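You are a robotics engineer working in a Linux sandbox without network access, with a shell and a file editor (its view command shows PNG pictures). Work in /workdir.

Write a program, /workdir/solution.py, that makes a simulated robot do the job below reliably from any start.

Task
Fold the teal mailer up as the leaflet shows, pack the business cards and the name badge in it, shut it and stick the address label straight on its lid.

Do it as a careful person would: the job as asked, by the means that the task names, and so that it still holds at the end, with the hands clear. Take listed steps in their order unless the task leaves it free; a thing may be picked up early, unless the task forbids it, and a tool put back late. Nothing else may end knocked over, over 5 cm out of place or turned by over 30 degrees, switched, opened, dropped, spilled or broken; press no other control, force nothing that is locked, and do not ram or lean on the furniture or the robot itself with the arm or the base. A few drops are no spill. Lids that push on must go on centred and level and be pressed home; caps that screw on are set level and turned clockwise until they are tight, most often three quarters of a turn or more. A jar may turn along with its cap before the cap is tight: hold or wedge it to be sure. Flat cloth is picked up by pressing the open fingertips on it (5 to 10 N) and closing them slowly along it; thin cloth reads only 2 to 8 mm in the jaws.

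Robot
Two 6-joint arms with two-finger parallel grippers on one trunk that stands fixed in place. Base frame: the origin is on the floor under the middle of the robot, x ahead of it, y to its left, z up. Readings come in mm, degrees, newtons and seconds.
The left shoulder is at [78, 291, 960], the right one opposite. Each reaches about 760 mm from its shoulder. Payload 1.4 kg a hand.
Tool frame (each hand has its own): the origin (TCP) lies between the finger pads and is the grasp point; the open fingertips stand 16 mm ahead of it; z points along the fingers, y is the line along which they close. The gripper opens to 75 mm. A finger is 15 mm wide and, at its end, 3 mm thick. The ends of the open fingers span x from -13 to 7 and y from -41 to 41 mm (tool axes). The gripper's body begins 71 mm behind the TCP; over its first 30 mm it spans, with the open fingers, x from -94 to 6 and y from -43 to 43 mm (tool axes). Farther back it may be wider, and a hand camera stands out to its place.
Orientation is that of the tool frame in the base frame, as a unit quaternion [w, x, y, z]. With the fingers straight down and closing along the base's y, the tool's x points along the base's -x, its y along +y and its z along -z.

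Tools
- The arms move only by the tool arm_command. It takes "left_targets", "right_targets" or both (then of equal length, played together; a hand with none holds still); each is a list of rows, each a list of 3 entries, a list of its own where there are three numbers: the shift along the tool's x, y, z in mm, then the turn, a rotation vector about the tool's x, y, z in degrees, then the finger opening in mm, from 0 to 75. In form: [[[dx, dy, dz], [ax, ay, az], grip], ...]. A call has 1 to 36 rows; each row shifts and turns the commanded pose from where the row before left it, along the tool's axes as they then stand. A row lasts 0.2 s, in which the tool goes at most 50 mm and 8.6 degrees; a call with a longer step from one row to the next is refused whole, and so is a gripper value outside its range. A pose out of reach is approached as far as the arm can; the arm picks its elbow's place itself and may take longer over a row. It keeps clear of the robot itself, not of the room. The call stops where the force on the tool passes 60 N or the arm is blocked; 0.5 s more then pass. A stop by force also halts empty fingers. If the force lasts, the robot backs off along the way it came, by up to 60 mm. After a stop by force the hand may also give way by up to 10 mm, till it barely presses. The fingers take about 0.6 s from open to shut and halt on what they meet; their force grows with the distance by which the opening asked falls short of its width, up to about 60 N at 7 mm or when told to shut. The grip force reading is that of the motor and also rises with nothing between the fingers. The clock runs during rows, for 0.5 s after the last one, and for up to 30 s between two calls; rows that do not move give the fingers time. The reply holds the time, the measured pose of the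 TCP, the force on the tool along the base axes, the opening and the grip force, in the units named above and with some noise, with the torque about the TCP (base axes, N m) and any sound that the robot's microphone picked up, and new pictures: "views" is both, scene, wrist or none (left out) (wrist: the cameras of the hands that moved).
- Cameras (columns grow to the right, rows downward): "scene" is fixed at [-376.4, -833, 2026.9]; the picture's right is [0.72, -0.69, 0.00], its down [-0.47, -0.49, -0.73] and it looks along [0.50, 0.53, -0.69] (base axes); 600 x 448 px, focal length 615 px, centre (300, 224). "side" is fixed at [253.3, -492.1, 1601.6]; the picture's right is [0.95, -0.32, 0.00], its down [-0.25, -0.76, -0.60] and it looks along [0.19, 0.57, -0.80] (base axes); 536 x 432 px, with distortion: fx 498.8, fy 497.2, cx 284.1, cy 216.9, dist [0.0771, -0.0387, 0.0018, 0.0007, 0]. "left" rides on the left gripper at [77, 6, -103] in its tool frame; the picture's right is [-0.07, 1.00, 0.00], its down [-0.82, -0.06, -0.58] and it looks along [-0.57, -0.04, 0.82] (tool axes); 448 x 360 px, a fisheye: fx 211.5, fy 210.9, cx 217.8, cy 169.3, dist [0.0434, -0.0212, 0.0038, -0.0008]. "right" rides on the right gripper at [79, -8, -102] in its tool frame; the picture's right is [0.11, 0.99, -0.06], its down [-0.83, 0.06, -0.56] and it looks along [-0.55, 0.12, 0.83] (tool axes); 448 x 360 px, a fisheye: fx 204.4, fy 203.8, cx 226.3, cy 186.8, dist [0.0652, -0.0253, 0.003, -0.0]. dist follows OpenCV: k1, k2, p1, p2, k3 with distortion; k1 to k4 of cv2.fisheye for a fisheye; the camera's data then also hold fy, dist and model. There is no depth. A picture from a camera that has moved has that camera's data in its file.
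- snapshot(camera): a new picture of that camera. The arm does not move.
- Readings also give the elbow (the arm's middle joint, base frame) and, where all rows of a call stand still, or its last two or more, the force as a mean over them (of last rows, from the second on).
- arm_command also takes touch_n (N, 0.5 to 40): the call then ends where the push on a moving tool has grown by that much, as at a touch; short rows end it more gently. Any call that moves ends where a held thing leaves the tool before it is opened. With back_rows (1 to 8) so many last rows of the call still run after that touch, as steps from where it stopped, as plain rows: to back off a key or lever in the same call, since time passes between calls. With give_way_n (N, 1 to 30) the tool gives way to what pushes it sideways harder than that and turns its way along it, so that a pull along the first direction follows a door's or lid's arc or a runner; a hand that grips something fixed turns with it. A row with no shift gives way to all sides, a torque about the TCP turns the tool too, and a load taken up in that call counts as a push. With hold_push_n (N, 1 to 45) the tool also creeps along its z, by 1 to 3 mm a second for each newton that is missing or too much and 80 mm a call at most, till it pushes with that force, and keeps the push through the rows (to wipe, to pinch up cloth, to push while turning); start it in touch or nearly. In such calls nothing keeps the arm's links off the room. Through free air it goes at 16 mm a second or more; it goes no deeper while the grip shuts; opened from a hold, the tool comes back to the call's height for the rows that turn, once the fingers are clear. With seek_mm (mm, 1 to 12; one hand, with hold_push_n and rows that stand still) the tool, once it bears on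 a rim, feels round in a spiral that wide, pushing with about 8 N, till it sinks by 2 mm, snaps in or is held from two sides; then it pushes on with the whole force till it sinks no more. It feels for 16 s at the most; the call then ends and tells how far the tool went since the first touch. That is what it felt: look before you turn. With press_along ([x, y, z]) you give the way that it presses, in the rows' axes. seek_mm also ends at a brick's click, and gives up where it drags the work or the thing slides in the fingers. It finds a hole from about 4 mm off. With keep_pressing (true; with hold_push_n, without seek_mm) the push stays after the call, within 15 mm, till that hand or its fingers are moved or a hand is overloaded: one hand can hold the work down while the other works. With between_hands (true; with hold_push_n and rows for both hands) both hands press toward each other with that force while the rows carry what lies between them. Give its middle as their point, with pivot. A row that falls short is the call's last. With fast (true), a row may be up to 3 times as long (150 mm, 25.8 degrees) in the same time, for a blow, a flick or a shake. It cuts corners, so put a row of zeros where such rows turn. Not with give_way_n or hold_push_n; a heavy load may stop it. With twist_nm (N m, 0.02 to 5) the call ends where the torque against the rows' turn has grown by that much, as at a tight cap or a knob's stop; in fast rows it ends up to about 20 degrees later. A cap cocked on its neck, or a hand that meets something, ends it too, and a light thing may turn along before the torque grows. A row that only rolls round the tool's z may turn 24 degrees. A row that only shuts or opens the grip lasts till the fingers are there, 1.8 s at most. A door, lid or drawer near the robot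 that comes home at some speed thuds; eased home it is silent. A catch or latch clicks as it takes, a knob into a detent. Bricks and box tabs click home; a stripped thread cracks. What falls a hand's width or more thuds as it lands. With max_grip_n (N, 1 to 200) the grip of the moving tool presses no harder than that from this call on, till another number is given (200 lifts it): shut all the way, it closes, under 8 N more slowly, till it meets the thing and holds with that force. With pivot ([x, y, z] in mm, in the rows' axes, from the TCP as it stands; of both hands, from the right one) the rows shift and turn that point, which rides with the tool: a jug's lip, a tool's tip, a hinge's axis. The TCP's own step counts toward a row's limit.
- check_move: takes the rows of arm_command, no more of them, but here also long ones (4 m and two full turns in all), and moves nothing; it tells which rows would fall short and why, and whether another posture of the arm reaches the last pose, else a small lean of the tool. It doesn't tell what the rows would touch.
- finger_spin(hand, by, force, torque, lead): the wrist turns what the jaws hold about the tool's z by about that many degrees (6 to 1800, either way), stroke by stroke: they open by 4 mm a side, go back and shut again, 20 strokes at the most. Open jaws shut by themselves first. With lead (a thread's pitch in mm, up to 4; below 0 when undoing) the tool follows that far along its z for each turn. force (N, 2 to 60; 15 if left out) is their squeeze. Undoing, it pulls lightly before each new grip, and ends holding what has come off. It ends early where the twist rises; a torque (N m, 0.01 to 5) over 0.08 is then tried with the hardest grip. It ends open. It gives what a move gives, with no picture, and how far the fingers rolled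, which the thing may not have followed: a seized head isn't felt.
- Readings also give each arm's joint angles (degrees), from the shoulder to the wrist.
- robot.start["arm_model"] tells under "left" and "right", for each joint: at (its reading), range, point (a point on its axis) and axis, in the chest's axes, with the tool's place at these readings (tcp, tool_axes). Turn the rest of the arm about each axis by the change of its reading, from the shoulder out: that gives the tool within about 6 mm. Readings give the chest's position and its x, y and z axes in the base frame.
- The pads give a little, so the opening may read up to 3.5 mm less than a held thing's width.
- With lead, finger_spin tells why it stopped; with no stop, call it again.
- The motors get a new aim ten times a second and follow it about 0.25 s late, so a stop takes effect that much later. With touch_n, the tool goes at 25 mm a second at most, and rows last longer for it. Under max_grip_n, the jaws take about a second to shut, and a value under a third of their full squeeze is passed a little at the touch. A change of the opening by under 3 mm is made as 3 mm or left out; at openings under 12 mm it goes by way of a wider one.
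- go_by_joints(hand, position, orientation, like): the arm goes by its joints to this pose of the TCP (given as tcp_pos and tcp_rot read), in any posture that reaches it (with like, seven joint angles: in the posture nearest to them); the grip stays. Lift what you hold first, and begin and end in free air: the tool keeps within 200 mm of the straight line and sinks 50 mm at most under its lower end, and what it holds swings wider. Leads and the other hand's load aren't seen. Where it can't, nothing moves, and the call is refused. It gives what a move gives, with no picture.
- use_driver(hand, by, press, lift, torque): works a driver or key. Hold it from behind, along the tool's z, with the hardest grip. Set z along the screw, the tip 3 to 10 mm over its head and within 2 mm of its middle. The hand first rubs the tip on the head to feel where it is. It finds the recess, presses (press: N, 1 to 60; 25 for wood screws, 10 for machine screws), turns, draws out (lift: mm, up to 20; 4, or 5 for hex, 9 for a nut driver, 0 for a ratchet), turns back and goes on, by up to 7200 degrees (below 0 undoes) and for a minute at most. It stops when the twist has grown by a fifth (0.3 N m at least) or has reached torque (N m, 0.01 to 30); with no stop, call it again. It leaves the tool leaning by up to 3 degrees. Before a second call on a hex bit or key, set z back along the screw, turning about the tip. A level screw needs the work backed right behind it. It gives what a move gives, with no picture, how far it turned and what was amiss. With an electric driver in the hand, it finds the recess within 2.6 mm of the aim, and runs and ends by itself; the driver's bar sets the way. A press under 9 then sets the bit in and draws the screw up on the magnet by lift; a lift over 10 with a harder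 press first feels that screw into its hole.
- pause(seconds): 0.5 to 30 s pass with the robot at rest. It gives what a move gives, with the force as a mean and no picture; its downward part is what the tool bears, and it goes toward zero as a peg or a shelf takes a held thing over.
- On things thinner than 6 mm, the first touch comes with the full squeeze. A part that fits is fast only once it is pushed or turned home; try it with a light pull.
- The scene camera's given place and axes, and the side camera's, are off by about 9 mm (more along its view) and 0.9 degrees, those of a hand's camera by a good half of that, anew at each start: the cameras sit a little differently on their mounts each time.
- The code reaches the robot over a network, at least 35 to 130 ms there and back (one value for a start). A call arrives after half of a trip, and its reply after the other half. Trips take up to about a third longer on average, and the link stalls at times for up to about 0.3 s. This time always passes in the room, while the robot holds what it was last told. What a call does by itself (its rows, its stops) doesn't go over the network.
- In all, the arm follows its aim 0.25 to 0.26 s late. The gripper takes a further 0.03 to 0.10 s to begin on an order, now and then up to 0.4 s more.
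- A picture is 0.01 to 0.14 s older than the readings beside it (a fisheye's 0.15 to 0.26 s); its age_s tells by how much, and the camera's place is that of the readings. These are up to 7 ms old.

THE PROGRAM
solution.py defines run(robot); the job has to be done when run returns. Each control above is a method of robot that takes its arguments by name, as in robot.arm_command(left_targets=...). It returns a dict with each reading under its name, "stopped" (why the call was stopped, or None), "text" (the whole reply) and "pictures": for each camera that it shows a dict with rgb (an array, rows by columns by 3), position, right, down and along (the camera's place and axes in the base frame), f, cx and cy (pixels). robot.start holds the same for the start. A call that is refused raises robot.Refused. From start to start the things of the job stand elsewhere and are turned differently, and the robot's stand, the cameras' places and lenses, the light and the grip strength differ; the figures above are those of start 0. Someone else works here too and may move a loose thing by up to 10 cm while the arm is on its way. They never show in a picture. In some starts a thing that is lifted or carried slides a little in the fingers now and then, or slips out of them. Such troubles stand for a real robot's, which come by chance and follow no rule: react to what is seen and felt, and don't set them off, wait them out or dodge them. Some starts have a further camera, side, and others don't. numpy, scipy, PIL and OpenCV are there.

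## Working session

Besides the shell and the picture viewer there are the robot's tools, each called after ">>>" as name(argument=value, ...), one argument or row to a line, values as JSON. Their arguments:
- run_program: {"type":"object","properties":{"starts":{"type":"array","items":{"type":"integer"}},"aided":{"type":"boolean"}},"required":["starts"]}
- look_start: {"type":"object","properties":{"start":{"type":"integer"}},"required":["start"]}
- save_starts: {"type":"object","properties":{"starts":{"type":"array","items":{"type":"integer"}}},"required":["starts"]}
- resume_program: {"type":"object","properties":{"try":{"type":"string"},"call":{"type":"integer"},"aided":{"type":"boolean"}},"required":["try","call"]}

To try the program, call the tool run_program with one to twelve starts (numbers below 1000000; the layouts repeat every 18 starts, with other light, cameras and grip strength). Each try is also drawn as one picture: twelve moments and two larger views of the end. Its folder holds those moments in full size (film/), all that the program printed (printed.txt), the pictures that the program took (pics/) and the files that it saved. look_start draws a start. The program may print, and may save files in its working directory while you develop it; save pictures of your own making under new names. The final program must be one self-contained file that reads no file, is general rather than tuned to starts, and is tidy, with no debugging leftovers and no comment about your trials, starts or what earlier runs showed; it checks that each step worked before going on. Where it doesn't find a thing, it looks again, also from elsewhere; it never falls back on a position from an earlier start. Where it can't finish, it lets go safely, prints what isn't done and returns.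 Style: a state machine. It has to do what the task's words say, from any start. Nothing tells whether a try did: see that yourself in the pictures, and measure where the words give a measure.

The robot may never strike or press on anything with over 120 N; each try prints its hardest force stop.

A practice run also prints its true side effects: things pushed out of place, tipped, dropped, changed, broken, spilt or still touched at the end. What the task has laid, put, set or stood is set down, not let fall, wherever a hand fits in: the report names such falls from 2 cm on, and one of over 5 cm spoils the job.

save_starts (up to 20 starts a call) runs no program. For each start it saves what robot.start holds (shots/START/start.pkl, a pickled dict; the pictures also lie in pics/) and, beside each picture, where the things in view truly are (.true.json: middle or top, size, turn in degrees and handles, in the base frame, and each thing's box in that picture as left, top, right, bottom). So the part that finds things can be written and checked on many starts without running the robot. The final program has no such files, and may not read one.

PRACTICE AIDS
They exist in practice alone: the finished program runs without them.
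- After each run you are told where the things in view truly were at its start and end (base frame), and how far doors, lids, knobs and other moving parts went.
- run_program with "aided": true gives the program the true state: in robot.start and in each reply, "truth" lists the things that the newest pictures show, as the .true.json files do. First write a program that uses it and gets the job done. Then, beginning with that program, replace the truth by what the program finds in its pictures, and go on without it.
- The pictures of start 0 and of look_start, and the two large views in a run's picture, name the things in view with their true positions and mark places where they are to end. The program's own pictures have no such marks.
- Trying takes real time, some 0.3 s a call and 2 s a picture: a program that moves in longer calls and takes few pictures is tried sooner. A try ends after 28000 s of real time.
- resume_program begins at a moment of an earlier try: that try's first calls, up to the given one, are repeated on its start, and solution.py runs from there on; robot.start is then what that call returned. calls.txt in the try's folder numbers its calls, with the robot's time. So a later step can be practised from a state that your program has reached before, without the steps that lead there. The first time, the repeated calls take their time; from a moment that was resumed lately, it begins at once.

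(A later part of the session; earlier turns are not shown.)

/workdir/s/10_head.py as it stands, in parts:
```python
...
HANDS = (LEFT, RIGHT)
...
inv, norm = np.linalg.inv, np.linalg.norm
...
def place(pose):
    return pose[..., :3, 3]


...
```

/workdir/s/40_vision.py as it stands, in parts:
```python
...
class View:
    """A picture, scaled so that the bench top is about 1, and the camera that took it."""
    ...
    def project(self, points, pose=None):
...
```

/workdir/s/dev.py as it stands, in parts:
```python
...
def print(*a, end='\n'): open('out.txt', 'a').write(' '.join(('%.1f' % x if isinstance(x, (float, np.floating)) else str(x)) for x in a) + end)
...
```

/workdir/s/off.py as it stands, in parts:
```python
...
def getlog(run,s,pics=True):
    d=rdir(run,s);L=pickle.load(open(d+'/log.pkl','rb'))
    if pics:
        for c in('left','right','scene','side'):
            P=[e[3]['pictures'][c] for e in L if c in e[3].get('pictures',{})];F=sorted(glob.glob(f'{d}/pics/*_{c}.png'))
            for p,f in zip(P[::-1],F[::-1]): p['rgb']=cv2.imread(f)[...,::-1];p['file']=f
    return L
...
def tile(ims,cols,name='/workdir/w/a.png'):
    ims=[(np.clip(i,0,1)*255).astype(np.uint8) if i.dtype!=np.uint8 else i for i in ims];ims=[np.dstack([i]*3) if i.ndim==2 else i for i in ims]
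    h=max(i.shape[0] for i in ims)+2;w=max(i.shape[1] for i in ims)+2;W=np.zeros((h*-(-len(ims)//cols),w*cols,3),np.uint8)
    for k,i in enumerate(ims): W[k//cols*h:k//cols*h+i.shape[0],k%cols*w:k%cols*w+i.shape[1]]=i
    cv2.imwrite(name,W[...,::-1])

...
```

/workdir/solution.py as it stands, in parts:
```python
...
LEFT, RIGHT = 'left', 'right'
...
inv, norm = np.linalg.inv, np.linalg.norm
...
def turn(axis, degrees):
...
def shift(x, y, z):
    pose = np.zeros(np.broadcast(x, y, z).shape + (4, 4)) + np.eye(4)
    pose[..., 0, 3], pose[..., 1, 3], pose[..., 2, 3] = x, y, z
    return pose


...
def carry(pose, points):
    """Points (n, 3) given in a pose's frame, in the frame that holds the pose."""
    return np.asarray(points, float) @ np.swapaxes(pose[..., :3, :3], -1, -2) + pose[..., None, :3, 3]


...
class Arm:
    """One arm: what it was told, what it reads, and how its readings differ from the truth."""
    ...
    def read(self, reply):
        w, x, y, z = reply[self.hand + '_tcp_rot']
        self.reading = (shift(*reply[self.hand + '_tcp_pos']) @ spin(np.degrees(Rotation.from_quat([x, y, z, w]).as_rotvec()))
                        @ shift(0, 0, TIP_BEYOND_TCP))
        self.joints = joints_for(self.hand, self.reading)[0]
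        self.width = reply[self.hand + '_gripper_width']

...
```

```bash
cd /workdir/runs; head -60 046_start4/out.txt | cut -c1-160; echo; head -64 046_start9/out.txt | cut -c1-160; cat 046_start4/printed.txt | head
```

```text
#0 t0 survey
    M 524,118,746/138  edge [298.3 474.4 744.8] 6.8
#144 t224 lay_out_blank
    site 0 [435.8  34.2 745.9] -83.2 7.9 
    easiest 0 0.0 0
      .149 r e-1,0,-1 w59.1 138/0 
   ~#151 name badge [ 436 -242  797] -79 0
   !#151 heard: crack
      .152 r e1,-1,0 w32.7 138/0 
    aside name badge [ 470.  -305.   760.8] -2.2 54.5
   ~#153 name badge [ 466 -299  803] 0 1
      .155 r e0,0,0 w32.7 138/0 
   ~#156 name badge [ 470 -300  751] 0 0
      .157 r e-1,-1,0 w53.6 138/0 
    T 524,91,746/-178 
#173 t0 lay_out_blank
    site 0 [439.3   4.7 745.9] -83.2 7.8 
    T 433,-7,746/-92 
#194 t0 lay_out_blank
    site 0 [433.2  -7.1 745.9] -92.1 0.0 [ 0.  2.  4.  6.  8. 10.]
    leans {'l': 0, 'r': 0}
      .198 r e2,-1,2 w50.4 -92/0 
      .201 l e-18,-27,-23 w39.8 -104/0 fr=28
      .204 l e1,0,0 w68.1 -104/0 fr=11
      .206 r e0,0,0 w50.4 -104/0 fr=11
    T 458,-7,746/-104 fr=11
#210 t0 lay_out_blank
    site 0 [439.3   4.7 745.9] -83.2 7.8 
    T 434,-12,746/-88 fr=11
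#223 t0 lay_out_blank
    site 0 [434.2 -11.9 745.9] -88.4 0.0 [ 0.  2.  4.  6.  8. 10.]
    leans {'l': 0, 'r': 0}
      .226 r e2,0,2 w49.9 -88/0 
      .229 l e-15,-26,-19 w40.5 -98/0 fr=36
      .232 l e0,0,1 w67.6 -98/0 fr=21
      .234 r e2,-1,0 w49.9 -98/0 fr=21
    T 455,-11,746/-98 fr=21
#238 t0 lay_out_blank
    site 0 [455.  -10.6 745.9] -98.0 0.0 [ 0.  2.  4.  6.  8. 10.]
    leans {'l': 0, 'r': 0}
      .241 r e2,0,1 w49.9 -98/0 
      .244 l e-11,-30,-20 w40.0 -106/0 fr=35
      .247 l e1,-1,0 w68.3 -106/0 fr=22
      .249 r e3,1,-1 w49.9 -106/0 fr=22
    T 475,-14,746/-107 fr=22
#253 t0 lay_out_blank
    site 0 [474.8 -13.5 745.9] -106.6 0.0 [ 0.   3.8  4.   7.8  8.  11.8]
    leans {'l': 0, 'r': 0}
      .256 r e2,0,2 w49.9 -106/0 
      .259 l e-8,-31,-19 w40.5 -114/0 fr=38
      .262 l e0,0,-1 w68.5 -114/0 fr=23
      .264 r e2,2,-1 w49.9 -114/0 fr=23
    T 493,-17,746/-115 fr=23
#268 t0 lay_out_blank
    site 0 [492.6 -17.1 745.9] -114.7 0.0 [  0.  213.9   4.  217.9   8.  221.9]
    leans {'l': 0, 'r': 0}
      .272 r e2,0,1 w49.9 -114/0 
      .276 l e-6,-26,-13 w39.8 -122/0 fr=45
      .279 l e-1,0,-1 w68.1 -122/0 fr=24
      .281 r e1,2,-1 w49.9 -122/0 fr=24

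#0 t0 survey
    M 441,100,744/-93  edge [240.5 547.  743. ] 12.0
#144 t220 lay_out_blank
    site 0 [425.3  85.4 744.1] -78.0 8.3 
    T 407,87,744/-83 
#156 t0 lay_out_blank
    site 0 [406.6  87.4 744.1] -82.6 0.0 [ 0.  2.  4.  6.  8. 10.]
    leans {'r': 0, 'l': 0}
      .160 r e0,-1,1 w49.6 -82/0 
      .165 l e-14,-17,-15 w40.8 -94/0 fr=40
      .168 l e1,0,0 w68.3 -94/0 fr=22
      .170 r e0,1,-1 w49.6 -93/0 fr=22
    T 425,92,744/-94 fr=22
#174 t0 lay_out_blank
    site 0 [425.5  91.8 744.1] -93.8 0.0 [ 0.  2.  4.  6.  8. 10.]
    leans {'r': 0, 'l': 0}
      .179 r e0,1,1 w49.6 -93/0 
      .182 l e-10,-22,-16 w39.8 -104/0 fr=39
      .185 l e-1,0,-1 w68.0 -104/0 fr=23
      .187 r e0,0,-1 w49.6 -103/0 fr=23
    T 443,92,744/-104 fr=23
#191 t0 lay_out_blank
    site 0 [443.2  91.5 744.1] -103.9 0.0 [ 0.  2.  4.  6.  8. 10.]
    leans {'r': 0, 'l': 0}
      .195 r e-1,-1,0 w49.6 -103/0 
   ~#199 name badge [ 708 -123  750] -82 0
      .200 l e-6,-22,-13 w39.8 -112/0 fr=43
      .203 l e-2,-1,0 w68.0 -112/0 fr=23
      .205 r e1,0,-1 w49.6 -111/0 fr=23
    T 459,88,744/-112 fr=23
#209 t0 lay_out_blank
    site 0 [459.2  87.7 744.1] -111.9 0.0 [ 0.  2.  4.  6.  8. 10.]
    leans {'r': 0, 'l': 0}
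      .213 r e0,1,0 w49.6 -111/0 
   ~#217 business cards [ 578 -167  751] 12 0
   ~#217 name badge [ 717 -140  750] -74 0
      .218 l e-9,-19,-10 w40.5 -120/0 fr=48
      .221 l e-3,0,0 w67.7 -120/0 fr=24
      .223 r e1,0,-2 w49.6 -119/0 fr=24
    T 471,88,744/-119 fr=24
#227 t0 lay_out_blank
    site 0 [471.2  87.8 744.1] -119.0 0.0 [ 0.   9.2  4.  13.2  8.  17.2]
    leans {'r': 0, 'l': 0}
      .232 r e0,0,0 w49.6 -119/0 
   ~#234 business cards [ 578 -175  751] 13 0
      .235 l e-10,-15,-6 w40.5 -127/0 fr=54
      .238 l e-1,-1,0 w67.7 -127/0 fr=29
      .240 r e1,1,-3 w49.6 -126/0 fr=29
    T 484,87,744/-126 fr=29
#244 t0 lay_out_blank
    site 0 [484.1  86.6 744.1] -126.4 3.6 [  3.6  93.1   7.6  97.1  11.6 101.1]
    leans {'r': 0, 'l': 12}
      .248 r e1,0,1 w49.6 -126/0 
      .251 l e-4,-18,-8 w40.5 -130/0 fr=63
      .254 l e0,-2,-1 w67.7 -130/0 fr=35
      .256 r e1,1,-2 w49.6 -130/0 fr=35
    T 494,84,744/-130 fr=35
#260 t0 lay_out_blank
    site 0 [493.7  84.1 744.1] -130.2 5.4 [  5.4 149.4   9.4 153.4  13.4 157.4]
    leans {'r': 0, 'l': 18}
      .263 r e0,1,0 w49.6 -130/0 
   ~#266 name badge [ 723 -147  750] -73 0
      .267 l e-5,-18,-9 w39.8 -134/0 fr=64
      .270 l e1,-2,1 w68.0 -134/0 fr=36
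```

View /workdir/runs/046_start4/film.png

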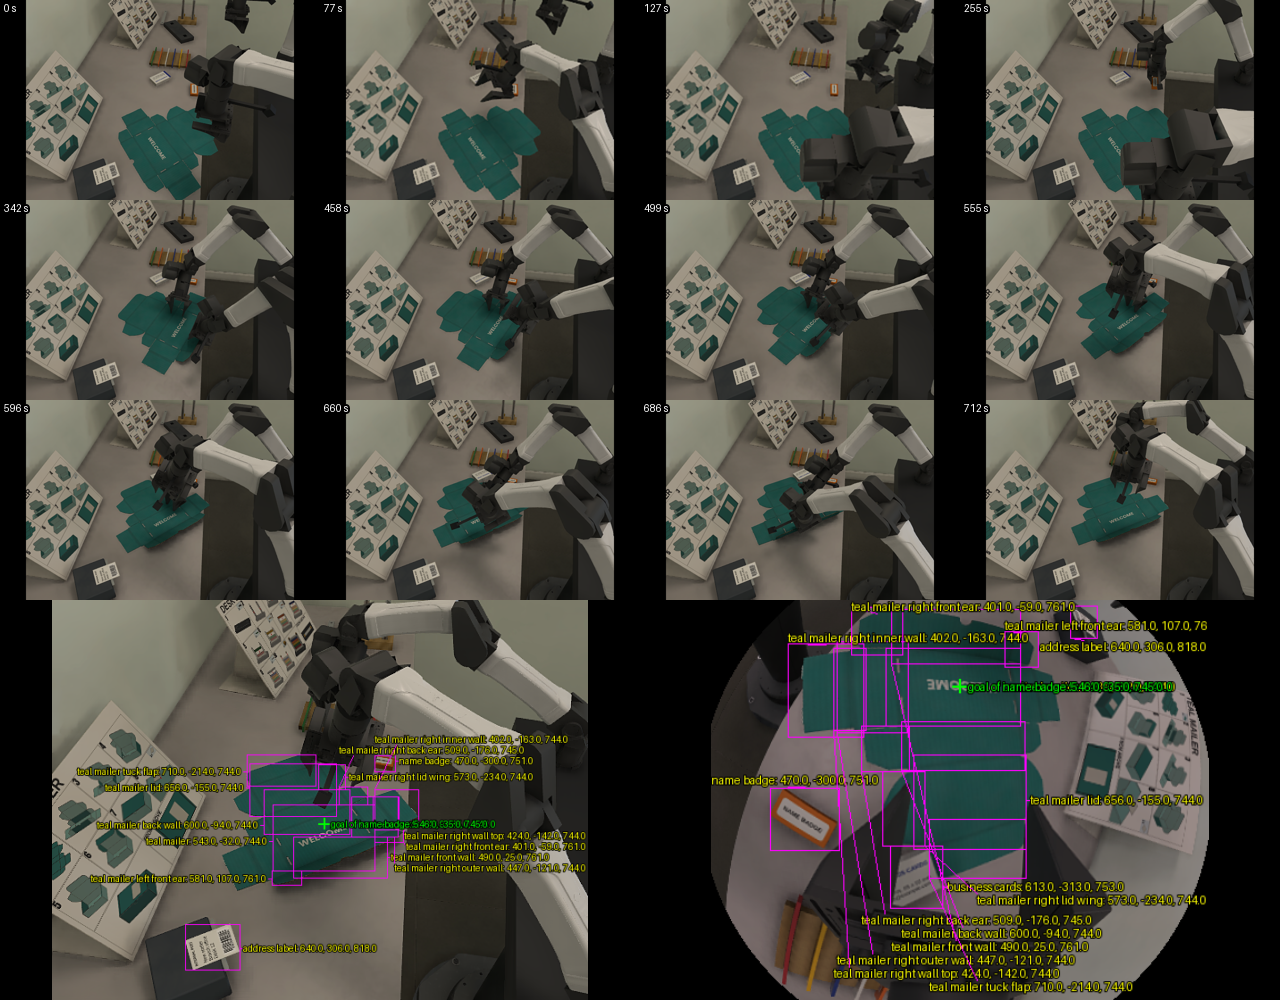

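```bash
cd /workdir/s; cat > sh.py <<'E'
# sh.py run start cam scale cols crop calls...
from off import *
run,s,cam,sc,cols,crop=sys.argv[1:7];L=getlog(int(run),int(s));C=[]
for a in sys.argv[7:]: C+=list(range(*map(int,a.split(':')))) if ':' in a else [int(a)]
ims=[]
for e in L:
    for c,p in e[3].get('pictures',{}).items():
        if e[0] in C and (c==cam or cam=='hand' and c in HANDS):
            im=p['rgb']
            if crop[0]=='@':
                *xyz,r=map(float,crop[1:].split(','));v=View(p,1);u=v.project(np.array(xyz));r*=p['f']/norm(place(v.pose)-xyz);im=cv2.resize(cv2.getRectSubPix(np.ascontiguousarray(im),(int(2*r),int(1.6*r)),tuple(u)),(200,160),interpolation=cv2.INTER_CUBIC)
            elif crop!='-': x0,y0,x1,y1=map(int,crop.split(','));im=im[y0:y1,x0:x1]
            im=np.uint8(255*(im/max(np.percentile(im,99.5),1)).clip(0,1)**.7)
            im=cv2.resize(im,None,fx=float(sc),fy=float(sc),interpolation=cv2.INTER_CUBIC);cv2.putText(im,str(e[0]),(2,12),0,.45,(255,255,0));ims.append(im)
tile(ims,int(cols))
E
python3 sh.py 46 4 scene 2 3 @410,0,780,130 198 201 204 226 229 244; python3 - <<'E'
from off import *
L=getlog(46,4,False)
for e in L:
    if e[0] in(150,151,152,153): print(e[0],e[1],[round(r[2],1) for r in e[2].get('right_targets',[])],e[3].get('right_gripper_width'),e[3].get('right_gripper_force'))
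    if e[0] in(197,199,200,202): print(e[0],e[1],{k:v for k,v in e[3].items() if 'force' in k})
print([t for t in L[0][3]['truth'] if 'badge' in t['name']])
E
grep -n "front" ../w/t*.py ../w/pre*.txt | cut -c1-220 | head; grep -c . ../w/t*.py | tr '\n' ' '
```

```text
150 snapshot [] None None
151 arm_command [59.3, 59.3, 59.3, 59.3, 59.3, 59.3, 31.3, 31.3, 31.3, 31.3, 31.3, 31.3, 31.3, 31.3] 32.7 11.3
152 snapshot [] None None
153 arm_command [31.3, 31.3, 31.3, 31.3, 31.3, 31.3, 31.3, 31.3, 31.3, 31.3, 31.3, 31.3, 31.3, 31.3, 31.3, 31.3] 32.7 11.2
197 arm_command {'left_force': [-2.1, 0.5, -0.6], 'left_gripper_force': 0.0, 'right_force': [-0.8, -0.4, 12.6], 'right_gripper_force': 0.0}
199 arm_command {'left_force': [0.6, -0.7, -0.7], 'left_gripper_force': 0.1, 'right_force': [-0.8, -1.4, 12.8], 'right_gripper_force': 0.2}
200 arm_command {'left_force': [-2.8, 2.1, -1.4], 'left_gripper_force': 1.1, 'right_force': [1.0, -0.7, 10.4], 'right_gripper_force': 0.1}
202 pause {'left_force': [-2.9, 2.3, -0.3], 'left_mean force': [-2.85, 2.27, -0.6], 'left_gripper_force': 1.2, 'right_force': [0.7, -0.7, 11.9], 'right_mean force': [0.82, -1.08, 10.89], 'right_gripper_force': 0.0}
[{'name': 'name badge', 'centre': [436.0, -241.0, 751.0], 'size': [75.0, 37.0, 15.0], 'yaw': -79.0, 'tilt': 0, 'foot_top_z': [743.0, 759.0]}]
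../w/t1.py:15 ../w/t10.py:3 ../w/t11.py:23 ../w/t12.py:14 ../w/t13.py:17 ../w/t2.py:19 ../w/t3.py:8 ../w/t4.py:19 ../w/t5.py:40 ../w/t6.py:16 ../w/t7.py:8 ../w/t8.py:13 ../w/t9.py:11 
```

View /workdir/w/a.png

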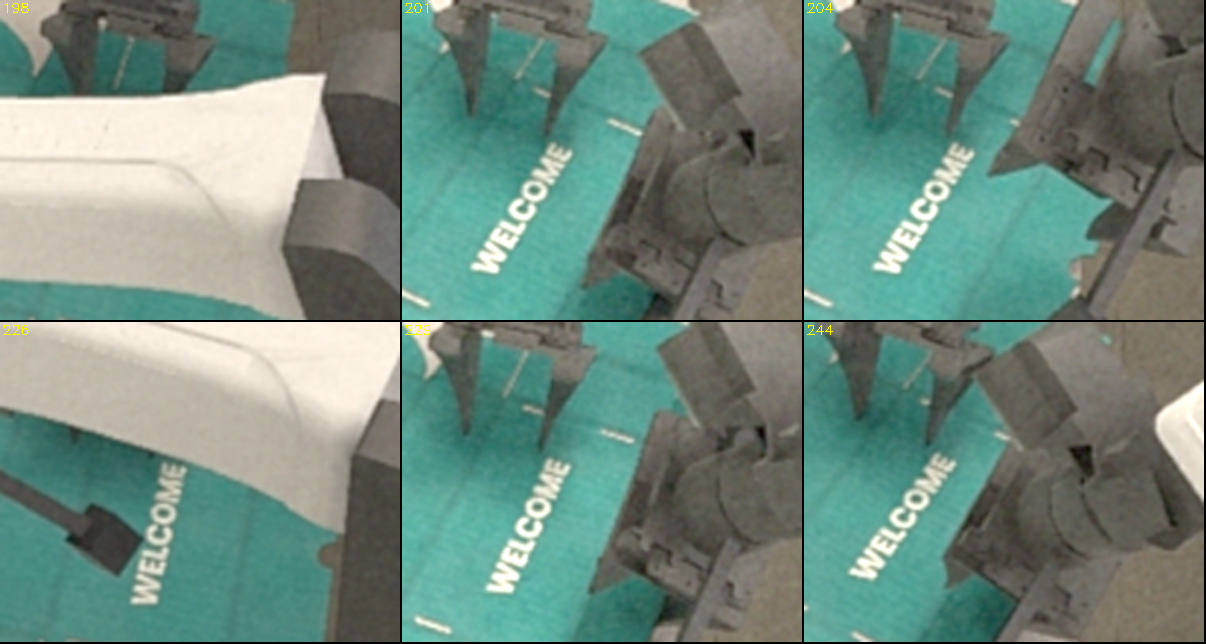

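```bash
cd /workdir; ls runs/011_start12 runs/013_start12; cat w/pre.txt w/pre2.txt w/e.txt | cut -c1-240 | head -30; for r in 006_start12 007_start12 008_start12 009_start9 010_start12 011_start12 013_start12 014_start12 015_start12 016_start12 017_start12 018_start12; do echo "== $r $(wc -l < runs/$r/calls.txt)"; cat runs/$r/printed.txt runs/$r/out.txt 2>/dev/null | tail -2 | cut -c1-200; done
```

```text
runs/011_start12:
calls.txt
cmds.txt
film
film.png
pics
printed.txt
solution.py

runs/013_start12:
calls.txt
cmds.txt
film
film.png
log.pkl
out.txt
pics
printed.txt
solution.py
def pre(robot):
    st=which(robot);b=X(robot,st);P,MR=b.box()
    b.go(right=([300,-250,930],ori('right',[300,-250],10),0),left=([300,220,930],ori('left',[260,220],10),0))
    R=MR@frame([0,0,-1],x=[0,-1,0])
    two=lambda L,**k:b.go(left=[(P(-185,y,z),R,0,(0,0,-f)) for y,z,f in L],right=[(P(185,y,z),R,0,(0,0,-f)) for y,z,f in L],**k)
    two([(66,40,0)]);two([(66,-1,0),(66,-1,2)],v=5)
    two([(0,-1,2)],v=5);two([(15,-1,0),(20,50,0)],v=10,views='wrist')
    b.go(right=([400,-280,900],ori('right',[400,-280],10),0))
    return b
def main(robot):
    b=X(robot,12);P0,MR=b.box();P=lambda x,y,z:P0(x-30,y-35,z)
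    go=lambda w,**k:b.go(left=w,**k)
    x=-50;D=28
    def pose(a,t,g,out=0,up=0):
        c,s=np.cos(np.radians(a)),np.sin(np.radians(a));z=np.array([0,np.sin(np.radians(t)),-np.cos(np.radians(t))]);n=np.array([0,-z[2],z[1]])
        return (P(*(np.array([x,-55-58*c-out,58*s+up])+D*z+n*g/2)),MR@frame(z,x=[-1,0,0]),g)
    go([pose(60,30,0)]*5,views='wrist')
    a0=60
    for a in(100,115,125,135):
        r=go([pose(k,90-k,0,0,-2) for k in np.linspace(a0,a,6)]+[pose(a,90-a,0,0,-2)]*2,v=8,views='both');print('   T',r['left_torque'])
        if a==115: robot.pause(seconds=20);r=robot.pause(seconds=1);b.n+=2;print('   T',r['left_torque'])
        go([pose(k,90-k,0) for k in np.linspace(a,a-33,4)]);go([(None,None,25)]*4,views='wrist');a0=a-33
        if a==100: robot.pause(seconds=30);b.n+=1;b.snap('left')
        go([(None,None,0)]*4)
def main(robot):
    b=Y(robot,12);L,R='left','right'
    Q=b.O([-.7,0,-1],[1,0,0]);b.t[R]=(b.P(40,45,2)-16*Q[:,2],Q);b.F[R]=np.array([0,0,-14.]);b.up(R)
    Rl=b.O([0,tand(10),-1],[-1,0,0])
    b.mv(L,((-50,-85,80),Rl,40),((-50,-68,75),Rl,40))
    Rr=b.O([-.7,.5,-.6],[0,-1,0])
== 006_start12 19
#19  l tip[263.9  33.7 798.3] e[-1.2 -0.4  0.3] F[ 0.9 -1.4 -0.7] w0.0 
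      M [401.0, -18.0, 758.0] -88.0 0 bw=0 fw=0 lfe=0 low=0 lwt=0 l=-0 rbe=0 rfe=0 riw=0 row=0 rwt=0
== 007_start12 27
#23  l tip[286.8  80.7 894.4] e[  3.8  47.6 106.4] F[0.5 0.  0. ] w0.0 MARGIN -9  M 396 -21 758 -87 0 
 M 396 -21 758 -87 0 
== 008_start12 27
#23  l tip[250.9  28.6 820.6] e[-33.4  27.7  47.6] F[-0.7  0.9  1.8] w0.0  M 401 -28 758 -87 0 
 M 401 -28 758 -87 0 
== 009_start9 3
#3  r tip[311.7  24.5 787.3] e[ -1.3 -24.   59.3] F[-0.2 -0.4  2. ] w0.0  right hand out of reach, approached as far as the arm can: row 18 (row 18: the arm would meet the robot's body; short by 12.0 
ABORT
== 010_start12 27
#26  l tip[409.2 138.  795.5] e[  1.9 -23.1  -1.3] F[ 0.6 -0.3 -0.3] w75.0  M 423 -19 758 -85 0 liw=1 lwt=1
#27  l tip[402.4 178.6 794.9] e[-3.3 -0.7 -3.9] F[ 0.3 -0.3  1.2] w75.0  M 423 -19 758 -85 0 liw=1 lwt=1
== 011_start12 29
 M 428 -19 758 -85 0 
#27  l tip[330.    3.2 793.8] e[-0.6  0.2 -1.2] F[ 1.6 -2.  -0.5] w75.0  M 428 -19 758 -85 0 
== 013_start12 23
#23  l tip[401.6  34.3 813.1] e[76.5 -1.   6. ] F[-3.5  1.4  3.2] w75.0  left hand out of reach, approached as far as the arm can: row 5 (row 5: the arm would meet the other arm; short by 9.0 mm and 0
ABORT
== 014_start12 7
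#7  l tip[ 524.   310.6 1121.9] e[ 0.5 -0.9  2.1] F[0.2 0.5 0.4] w0.0  M 423 -19 758 -85 0 
skip (array([ -6.4,  -5.4, 134.5, -41.9,  87.3, 143.5]), np.float64(-25.458928667774927))
== 015_start12 28
#26  l tip[300.1  39.7 804.3] e[ 2.1 -1.6 -3.2] F[ 1.1 -1.  -1.1] w74.7  M 392 -15 758 -90 0 rbe=1 rfe=1 rlw=1
 M 392 -15 758 -90 0 rlw=1
== 016_start12 16
#16  l tip[307.2  20.  778.9] e[-3.6 -1.8  8. ] F[-0.2  1.1  0.7] w75.0  left hand out of reach, approached as far as the arm can: row 4 (row 4: the arm would meet the robot's body; short by 5.0 mm an
ABORT
== 017_start12 27
#27  l tip[420.3  35.3 803. ] e[10.4 -0.2 19.8] F[-0.5  1.5  4.2] w1.2 MARGIN -20  left hand out of reach, approached as far as the arm can: row 11 (row 11: joint 4 at its end (1 is at the shoulder); 
ABORT
== 018_start12 32
#32  l tip[309.9  51.7 785.2] e[-3.1 -0.3  7. ] F[ 1.6 -0.4  1.5] w1.5 MARGIN -11  left hand out of reach, approached as far as the arm can: row 11 (row 11: joint 4 at its end (1 is at the shoulder); 
ABORT
```

```bash
cd /workdir; for r in 018 019 020 021 022; do echo "== $r"; awk '/^def main/{b=""} {b=b $0 "\n"} END{printf "%s", b}' runs/${r}_start12/solution.py | head -22 | cut -c1-230; cat runs/${r}_start12/out.txt | grep -o "fw=[0-9]*" | tr '\n' ' '; echo; done
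```

```text
== 018
def main(robot):
    b=X(robot,12);P0,MR=b.box();P=lambda x,y,z:P0(x-30,y-35,z)
    go=lambda w,**k:b.go(left=w,**k)
    x=-50;D=28
    def pose(a,t,g,out=0,up=0):
        c,s=np.cos(np.radians(a)),np.sin(np.radians(a));z=np.array([0,np.sin(np.radians(t)),-np.cos(np.radians(t))]);n=np.array([0,-z[2],z[1]])
        return (P(*(np.array([x,-55-58*c-out,58*s+up])+D*z+n*g/2)),MR@frame(z,x=[-1,0,0]),g)
    go([pose(60,30,0)]*5,views='wrist')
    a0=60
    for a in(100,115,125,135):
        r=go([pose(k,90-k,0,0,-2) for k in np.linspace(a0,a,6)]+[pose(a,90-a,0,0,-2)]*2,v=8,views='both');print('   T',r['left_torque'])
        if a==115: robot.pause(seconds=20);r=robot.pause(seconds=1);b.n+=2;print('   T',r['left_torque'])
        go([pose(k,90-k,0) for k in np.linspace(a,a-33,4)]);go([(None,None,25)]*4,views='wrist');a0=a-33
        if a==100: robot.pause(seconds=30);b.n+=1;b.snap('left')
        go([(None,None,0)]*4)
fw=48 fw=86 fw=43 fw=43 fw=107 fw=64 fw=124 fw=74 fw=128 
== 019
def main(robot):
    b=X(robot,12);P,MR=b.box()
    go=lambda w,**k:b.go(left=w,**k)
    def wait(t): robot.pause(seconds=t);b.n+=1
    x=-60;Rl=MR@frame([.4,0,-1],x=[-1,0,0])
    go([(b.tip('left')+[-10,0,50],None,25),(P(x,-90,75),Rl,0)])
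    Rr=MR@frame([-.7,0,-1],x=[1,0,0])
    b.go(right=(P(40,45,90),Rr,50))
    b.go(right=[(P(40,45,2),Rr,50),(None,None,50,(0,0,-14))],v=10)
    def arc(a,r=42): return (P(x,-55-r*np.cos(np.radians(a))-3*np.sin(np.radians(a)),r*np.sin(np.radians(a))-1*np.cos(np.radians(a))),Rl,0)
    go(arc(55))
    for a,t in((135,0),(135,0),(135,30),(150,0),(150,30),(165,0),(178,0)):
        go([arc(k) for k in np.linspace(60,a,8)],v=10,views='both')
        if t: wait(t)
        go([arc(k) for k in np.linspace(a,55,8)],v=10,views='wrist');wait(30);b.snap('left')
    go([arc(55,80),arc(100,80),arc(150,70),arc(150)])
    for a in(80,60,45,30):
        go([arc(k) for k in np.linspace(150,a,8)],v=10,views='both')
        go([arc(k) for k in np.linspace(a,150,8)],v=10,views='wrist')
fw=120 fw=68 fw=68 fw=118 fw=68 fw=68 fw=118 fw=68 fw=68 fw=137 fw=74 fw=74 fw=138 fw=82 fw=82 fw=142 fw=84 fw=84 fw=147 fw=85 fw=85 fw=70 fw=70 fw=55 fw=68 fw=41 fw=66 fw=32 fw=58 
== 020
def main(robot):
    b=Y(robot,12);L,R='left','right'
    b.t[R]=(b.t[R][0],b.O([-.7,0,-1],[1,0,0]));b.up(R)
    Rl=b.O([0,tand(10),-1],[-1,0,0])
    b.mv(L,((-50,-85,80),Rl,40),((-50,-68,75),Rl,40))
    Rr=b.O([-sind(50),.1,-cosd(50)],[0,-1,0])
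    b.mv(R,((125,250,60),Rr,0))
    b.mv(L,((-50,-60,28),Rl,40),*[(None,None,0)]*4,v=15)
    b.mv(L,((-50,-60,70),b.MR@ry(np.radians(-10))@b.MR.T@Rl,0),v=10,views='both')
    b.mv(R,((125,250,5),Rr,0),((60,250,5),Rr,0),v=15,views='both')
    b.mv(L,((-50,-60,28),Rl,0),v=10,views='both')
    b.mv(L,*[(None,None,30)]*3,((-50,-68,80),Rl,30),v=15,views='both');b.upd()
    b.hold(L,(-50,0),b.O([.6,0,-1],[-1,0,0]))
    arc=lambda a,r=190:((60,55+r*cosd(a)+8*sind(a),r*sind(a)-20*max(cosd(a),0)),Rr,0)
    a0=8
    for a in(20,40,65,90):
        b.mv(R,*[arc(k) for k in np.linspace(a0,a,4)],v=15,views='both');a0=a
    b.mv(R,*[arc(k) for k in np.linspace(a0,30,4)],v=15,views='both')

== 021
def main(robot):
    b=Y(robot,12);L,R='left','right'
    Q=b.O([-.7,0,-1],[1,0,0]);b.t[R]=(b.P(40,45,2)-16*Q[:,2],Q);b.F[R]=np.array([0,0,-14.]);b.up(R)
    Rl=b.O([0,tand(10),-1],[-1,0,0])
    b.mv(L,((-50,-85,80),Rl,40),((-50,-68,75),Rl,40))
    Rr=b.O([-sind(50),.1,-cosd(50)],[0,-1,0])
    b.mv(R,((125,250,60),Rr,0))
    b.mv(L,((-50,-60,28),Rl,40),*[(None,None,0)]*4,v=15)
    b.mv(L,((-50,-60,70),b.MR@ry(np.radians(-10))@b.MR.T@Rl,0),v=10,views='both')
    b.mv(R,((125,250,5),Rr,0),((60,250,5),Rr,0),v=15,views='both')
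    b.mv(L,((-50,-60,28),Rl,0),v=10,views='both')
    b.mv(L,*[(None,None,30)]*3,((-50,-68,80),Rl,30),v=15,views='both');b.upd()
    b.hold(L,(-50,0),b.O([.6,0,-1],[-1,0,0]))
    arc=lambda a,r=190:((60,55+r*cosd(a)+8*sind(a),r*sind(a)-20*max(cosd(a),0)),Rr,0)
    a0=8
    for a in(20,40,65,90):
        b.mv(R,*[arc(k) for k in np.linspace(a0,a,4)],v=15,views='both');a0=a
    b.mv(R,*[arc(k) for k in np.linspace(a0,30,4)],v=15,views='both')

== 022
def main(robot):
    b=Y(robot,12);L,R='left','right'
    Q=b.O([-.7,0,-1],[1,0,0]);b.t[R]=(b.P(40,45,2)-16*Q[:,2],Q);b.F[R]=np.array([0,0,-14.]);b.up(R)
    Rl=b.O([0,tand(10),-1],[-1,0,0])
    b.mv(L,((-50,-85,80),Rl,40),((-50,-68,75),Rl,40))
    Rr=b.O([-.7,.5,-.6],[0,-1,0])
    b.mv(R,((125,250,60),Rr,0))
    b.mv(L,((-50,-60,28),Rl,40),*[(None,None,0)]*4,v=15)
    b.mv(L,((-50,-60,70),b.MR@ry(np.radians(-10))@b.MR.T@Rl,0),v=10,views='both')
    b.mv(R,((125,250,5),Rr,0),((60,250,5),Rr,0),v=15,views='both')
    b.mv(L,((-50,-60,28),Rl,0),v=10,views='both')
    b.mv(L,*[(None,None,30)]*3,((-50,-68,80),Rl,30),v=15,views='both');b.upd()
    b.hold(L,(-50,0),b.O([.6,0,-1],[-1,0,0]))
    arc=lambda a,r=190:((60,55+r*cosd(a)+8*sind(a),r*sind(a)-20*max(cosd(a),0)),Rr,0)
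    a0=8
    for a in(20,40,65,90):
        b.mv(R,*[arc(k) for k in np.linspace(a0,a,4)],v=15,views='both');a0=a
    b.mv(R,*[arc(k) for k in np.linspace(a0,30,4)],v=15,views='both')
fw=74 fw=75 fw=84 fw=84 fw=84 fw=84 fw=84 fw=84 fw=84 cat: runs/020_start12/out.txt: No such file or directory
```

```bash
cd /workdir; for r in 017; do echo "== $r"; awk '/^def main/{b=""} {b=b $0 "\n"} END{printf "%s", b}' runs/${r}_start12/solution.py | head -30 | cut -c1-250; cut -c1-150 runs/${r}_start12/out.txt | tail -22; echo; done; cd s; python3 - <<'E'
from off import *
L=getlog(46,4,False);M=shift(433,-7,746)@turn(Z,-92)
arms={h:None for h in HANDS}
for e in L:
    if e[0] in range(198,205) and 'left_tcp_pos' in e[3]:
        a=Arm.__new__(Arm);a.hand=LEFT;a.errors=e[4][LEFT][4];a.read(e[3]);p=inv(M)@a.pose;q=inv(M)@e[4][LEFT][2]
        print(e[0],len(e[2].get('left_targets',[])),a.width,'tips',carry(p,[(0,-a.width/2,0),(0,a.width/2,0)]).round().tolist(),'z',p[:3,2],'aim',place(q),q[:3,2])
E
```

```text
== 017
def main(robot):
    b=X(robot,12);P,MR=b.box()
    go=lambda w,**k:b.go(left=w,**k)
    x=-50;D=28
    def pose(a,t,g,out=0,up=0):
        c,s=np.cos(np.radians(a)),np.sin(np.radians(a));z=np.array([0,np.sin(np.radians(t)),-np.cos(np.radians(t))]);n=np.array([0,-z[2],z[1]])
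        return (P(*(np.array([x,-55-58*c-out,58*s+up])+D*z+n*g/2)),MR@frame(z,x=[-1,0,0]),g)
    go([pose(60,30,0)]*5,views='wrist')
    a0=60
    for a in(80,100,115,125,135):
        r=go([pose(k,90-k,0,0,-2) for k in np.linspace(a0,a,6)]+[pose(a,90-a,0,0,-2)]*2,v=8,views='both');print('   T',r['left_torque'])
        if a==115: robot.pause(seconds=20);r=robot.pause(seconds=1);b.n+=2;print('   T',r['left_torque'])
        go([pose(k,90-k,0) for k in np.linspace(a,a-25,4)]);go([(None,None,40)]*4,views='wrist');a0=max(b.T['teal mailer front wall']['now'],60)
        if a==100: robot.pause(seconds=30);b.n+=1;b.snap('left')
        P,MR=b.box();p,R,_=pose(a0,90-a0,0);go([(p,R,40)]+[(p,R,0)]*4)
#16  l tip[324.6  25.  785.1] e[-1.5  1.6  1.1] F[-0.6  0.7  0.2] w0.0  M 426 -16 758 -86 0 fw=23
#17  l tip[334.1  21.9 788.2] e[-1.8 -2.5  2.7] F[-0.1  0.6 -0.2] w0.0  M 426 -16 758 -86 0 fw=23
   T [0.02, -0.02, 0.0]
#18  l tip[322.1  21.6 780.9] e[-1.8 -1.5 -1.7] F[0.1 1.6 0.6] w0.0 
#19  l tip[322.   21.1 781.9] e[-2.  -2.1 -0.6] F[-0.2  0.7  0. ] w40.0  M 425 -16 758 -86 0 fw=20
#20  l tip[350.2  27.1 784.2] e[-1.5 -1.9  0.2] F[-0.5  1.3  0.2] w0.0 
#21  l tip[369.3  28.9 786.9] e[-2.5 -1.5  1.3] F[-1.5  0.9  0.4] w0.0  M 454 -13 758 -88 0 fw=21
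   T [-0.01, 0.0, 0.0]
#22  l tip[357.3  28.9 784.4] e[-1.6 -0.6 -2.6] F[ 0.5 -1.3 -0.7] w0.0 
#23  l tip[357.2  29.9 784.2] e[-1.7  0.4 -2.8] F[ 1.4 -0.6 -0.2] w40.0  M 454 -13 758 -88 0 fw=21
 M 454 -13 758 -88 0 fw=21
#26  l tip[387.8  33.4 793.9] e[ 5.5 -1.1  9.9] F[-0.9 -0.1  5.8] w1.4 
#27  l tip[420.3  35.3 803. ] e[10.4 -0.2 19.8] F[-0.5  1.5  4.2] w1.2 MARGIN -20  left hand out of reach, approached as far as the arm can: row 11 (r
ABORT

199 24 74.8 tips [[-45.0, -114.0, 24.0], [-46.0, -49.0, 62.0]] z [ 0.41  0.46 -0.79] aim [-45.15 -81.87  43.83] [ 0.41  0.46 -0.79]
200 21 39.8 tips [[-64.0, -62.0, 12.0], [-63.0, -26.0, 28.0]] z [ 0.36  0.37 -0.86] aim [-45.   -16.64  42.96] [ 0.41  0.46 -0.79]
202 0 39.8 tips [[-64.0, -62.0, 12.0], [-63.0, -26.0, 28.0]] z [ 0.36  0.37 -0.86] aim [-45.   -16.64  42.96] [ 0.41  0.46 -0.79]
203 11 68.1 tips [[-45.0, -79.0, 80.0], [-44.0, -20.0, 114.0]] z [ 0.41  0.46 -0.79] aim [-45.07 -49.37  97.76] [ 0.41  0.46 -0.79]
```

```bash
cd /workdir; for r in 015 016; do echo "== $r"; awk '/^def main/{b=""} {b=b $0 "\n"} END{printf "%s", b}' runs/${r}_start12/solution.py | head -30 | cut -c1-250; echo; done; head -12 runs/018_start12/out.txt | cut -c1-150; head -20 runs/018_start12/calls.txt | cut -c1-100; tail -5 runs/016_start12/out.txt | cut -c1-200; cat w/body.py | head -30
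```

```text
== 015
def main(robot):
    st=which(robot);b=X(robot,st);P,MR=b.box()
    b.go(right=([300,-250,930],ori('right',[300,-250],10),0),left=([300,220,930],ori('left',[260,220],10),0))
    R=MR@frame([0,0,-1],x=[0,-1,0])
    two=lambda L,**k:b.go(left=[(P(-185,y,z),R,0,(0,0,-f)) for y,z,f in L],right=[(P(185,y,z),R,0,(0,0,-f)) for y,z,f in L],**k)
    two([(66,40,0)]);two([(66,-1,0),(66,-1,2)],v=5)
    two([(30,-1,2)],v=5,views='wrist');two([(0,-1,2)],v=5,views='wrist');two([(15,-1,0),(20,50,0)],v=10,views='wrist');P,MR=b.box()
    Rr=MR@frame([-.7,0,-1],x=[1,0,0])
    b.go(right=(P(85,5,30),Rr,60))
    b.go(right=[(P(85,5,2),Rr,60),(None,None,60,(0,0,-14))],v=4)
    go=lambda w,**k:b.go(left=w,**k)
    le=np.tan(np.radians(25))
    Rl=MR@frame([.2,le,-1],y=[0,1,le]);Rl=Rl if Rl[:,0]@MR[:,0]<0 else Rl@rz(np.pi);g=75;o=MR@unit([0,1,le])*g/2+Rl[:,2]*24;x=-75
    go((P(x,-135,40)+o,Rl,g),views='wrist');P,MR=b.box()
    go([(P(x,-135,20)+o,Rl,g),(P(x,-125,0)+o,Rl,g)],v=6,views='both')
    def arc(a,r=58,f=0,t=0):
        c,s=np.cos(np.radians(a)),np.sin(np.radians(a));return (P(x,-55-r*c,r*s)+o,Rl,g,MR@(0,f*c+t*s,-f*s+t*c))
    go(arc(0,58,2),v=4,views='wrist')
    for a in(15,30,45,60): go(arc(a,58,2,a/30),v=4,views='wrist')
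    go(arc(40,100),views='both',v=5)
    for y in(-60,-45,-30,-15,0):
        go((P(x,y,55)+o,Rl,g),views='wrist',v=5)
        go((P(x,-120,55)+o,Rl,75),views='wrist',v=8)
    robot.pause(seconds=30);b.snap('left')

== 016
def main(robot):
    b=pre(robot);P,MR=b.box()
    go=lambda w,**k:b.go(left=w,**k)
    x=-50;D=25
    def pose(a,t,g,out=0,up=0):
        c,s=np.cos(np.radians(a)),np.sin(np.radians(a));z=np.array([0,np.sin(np.radians(t)),-np.cos(np.radians(t))]);n=np.array([0,-z[2],z[1]])
        return (P(*(np.array([x,-55-58*c-out,58*s+up])+D*z+n*g/2)),MR@frame(z,x=[-1,0,0]),g)
    go(pose(0,30,60,15,50));go([pose(0,30,60,15),pose(0,30,55,2)],v=8,views='wrist')
    for g in(40,30,20,10,0): go(pose(60-np.degrees(np.arctan2(g,D)),30,g),v=5,views='both')
    a0=60
    for a in(60,75,90,105,120,135):
        r=go([pose(k,90-k,0) for k in np.linspace(a0,a,6)]+[pose(a,90-a,0)]*2,v=8,views='both');print('   T',r['left_torque'])
        p,R,_=pose(a,90-a,0);go([(p,R,75)]*6,views='wrist');a0=b.T['teal mailer front wall']['now']
        if a==105: robot.pause(seconds=30);b.snap('left')
        P,MR=b.box();p,R,_=pose(a0,90-a0,0);go([(p,R,75)]+[(p,R,0)]*4)

#15  l tip[282.7  43.3 786.8] e[ 5.7 -4.3  1.8] F[ 0.3 -0.6  0.7] w4.0  M 370 7 758 -83 0 fw=48
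#16  l tip[305.6  47.7 797.7] e[ 8.5 -2.4 11.2] F[0.7 1.2 4.5] w3.9  M 370 7 758 -83 0 fw=86
   T [0.03, -0.18, -0.03]
#17  l tip[286.8  44.3 791.6] e[ 6.5 -3.7  5. ] F[ 1.6 -1.2  0.7] w3.3 
#18  l tip[281.7  46.  788.8] e[ 1.4 -2.   2.2] F[ 0.2 -0.1 -0.1] w25.3  M 369 7 758 -83 0 fw=43
 M 369 7 758 -83 0 fw=43
#21  l tip[291.   47.4 797. ] e[10.7 -0.6 10.4] F[1.3 0.2 4.2] w1.3 
#22  l tip[324.   52.1 801.5] e[19.5  1.1 17.3] F[ 1.7 -0.4  5.3] w1.2  M 373 7 759 -84 0 fw=107 low=1
   T [0.32, -0.17, -0.17]
   T [0.29, -0.1, -0.11]
#25  l tip[294.7  48.4 802.5] e[ 6.9 -0.5 13.8] F[ 0.   1.1 11.4] w1.1 
#26  l tip[290.   47.8 793.2] e[ 2.2 -1.1  4.5] F[ 1.  -0.6 -0.1] w25.1  M 364 8 758 -83 0 fw=64 low=1
1 2.2 s arm_command
2 4.7 s arm_command
3 7.5 s arm_command
4 10.9 s arm_command
5 13.1 s arm_command
6 14.7 s arm_command
7 17.8 s arm_command
8 20.2 s arm_command
9 21.5 s arm_command
10 22.6 s arm_command
11 23.6 s arm_command
12 24.8 s arm_command
13 26.3 s arm_command
14 28.5 s arm_command
15 30.3 s arm_command
16 32.6 s arm_command
17 34.6 s arm_command
18 36.2 s arm_command
19 66.8 s pause
20 66.9 s snapshot
#14  l tip[304.1  18.5 787.4] e[ 0.5 -1.7  0.8] F[ 0.1 -0.4  0.6] w4.1  M 391 -19 759 -83 1 bw=1 fw=47
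   T [0.0, -0.13, 0.03]
#15  l tip[302.6  19.4 786. ] e[-1.1 -0.9 -0.6] F[-0.9  0.1 -0.5] w75.0  M 401 -19 758 -84 0 fw=23
#16  l tip[307.2  20.  778.9] e[-3.6 -1.8  8. ] F[-0.2  1.1  0.7] w75.0  left hand out of reach, approached as far as the arm can: row 4 (row 4: the arm would meet the robot's body; short by 5.0 mm an
ABORT
def spheres(h,q,g):
    p,R,P,A=fk(h,q,True);s=1 if h=='left' else -1
    S=[(-44,0,z,30) for z in(-100,-125,-150,-175)]+[(x,y,-73,15) for x in(-80,-55,-30,-5) for y in(-36,-12,12,36)]+[(-78,0,-95,16)]+[(x,0,-122,7) for x in(0,15,30,45,60)]+[(86,0,-120,19)]
    for k in(-1,1): S+=[(x,k*(g/2+t),z,r) for x,t,z,r in((2,1,12,4),(-2,2,3,7),(-16,3,-9,8),(-1,3,-10,8),(-28,6,-22,10),(-4,6,-25,10),(-42,12,-38,14),(-8,13,-45,15),(-62,14,-50,13),(-83,14,-54,13))]
    S=np.array(S,float);S[:,:3]=p+S[:,:3]@R.T
    a=s*A[4];u=unit(P[4]-P[3])
    W=[np.r_[P[4]-8*u+a*d,42] for d in(45,65)]+[np.r_[P[3],48],np.r_[P[3]+a*50+u*20,36]]+[np.r_[P[3]+(P[2]-P[3])*t,42] for t in(.2,.4,.6,.8,1)]
    return np.vstack([S,W])
def gap(a,b): return (np.linalg.norm(a[:,None,:3]-b[None,:,:3],axis=2)-a[:,None,3]-b[None,:,3]).min()
```

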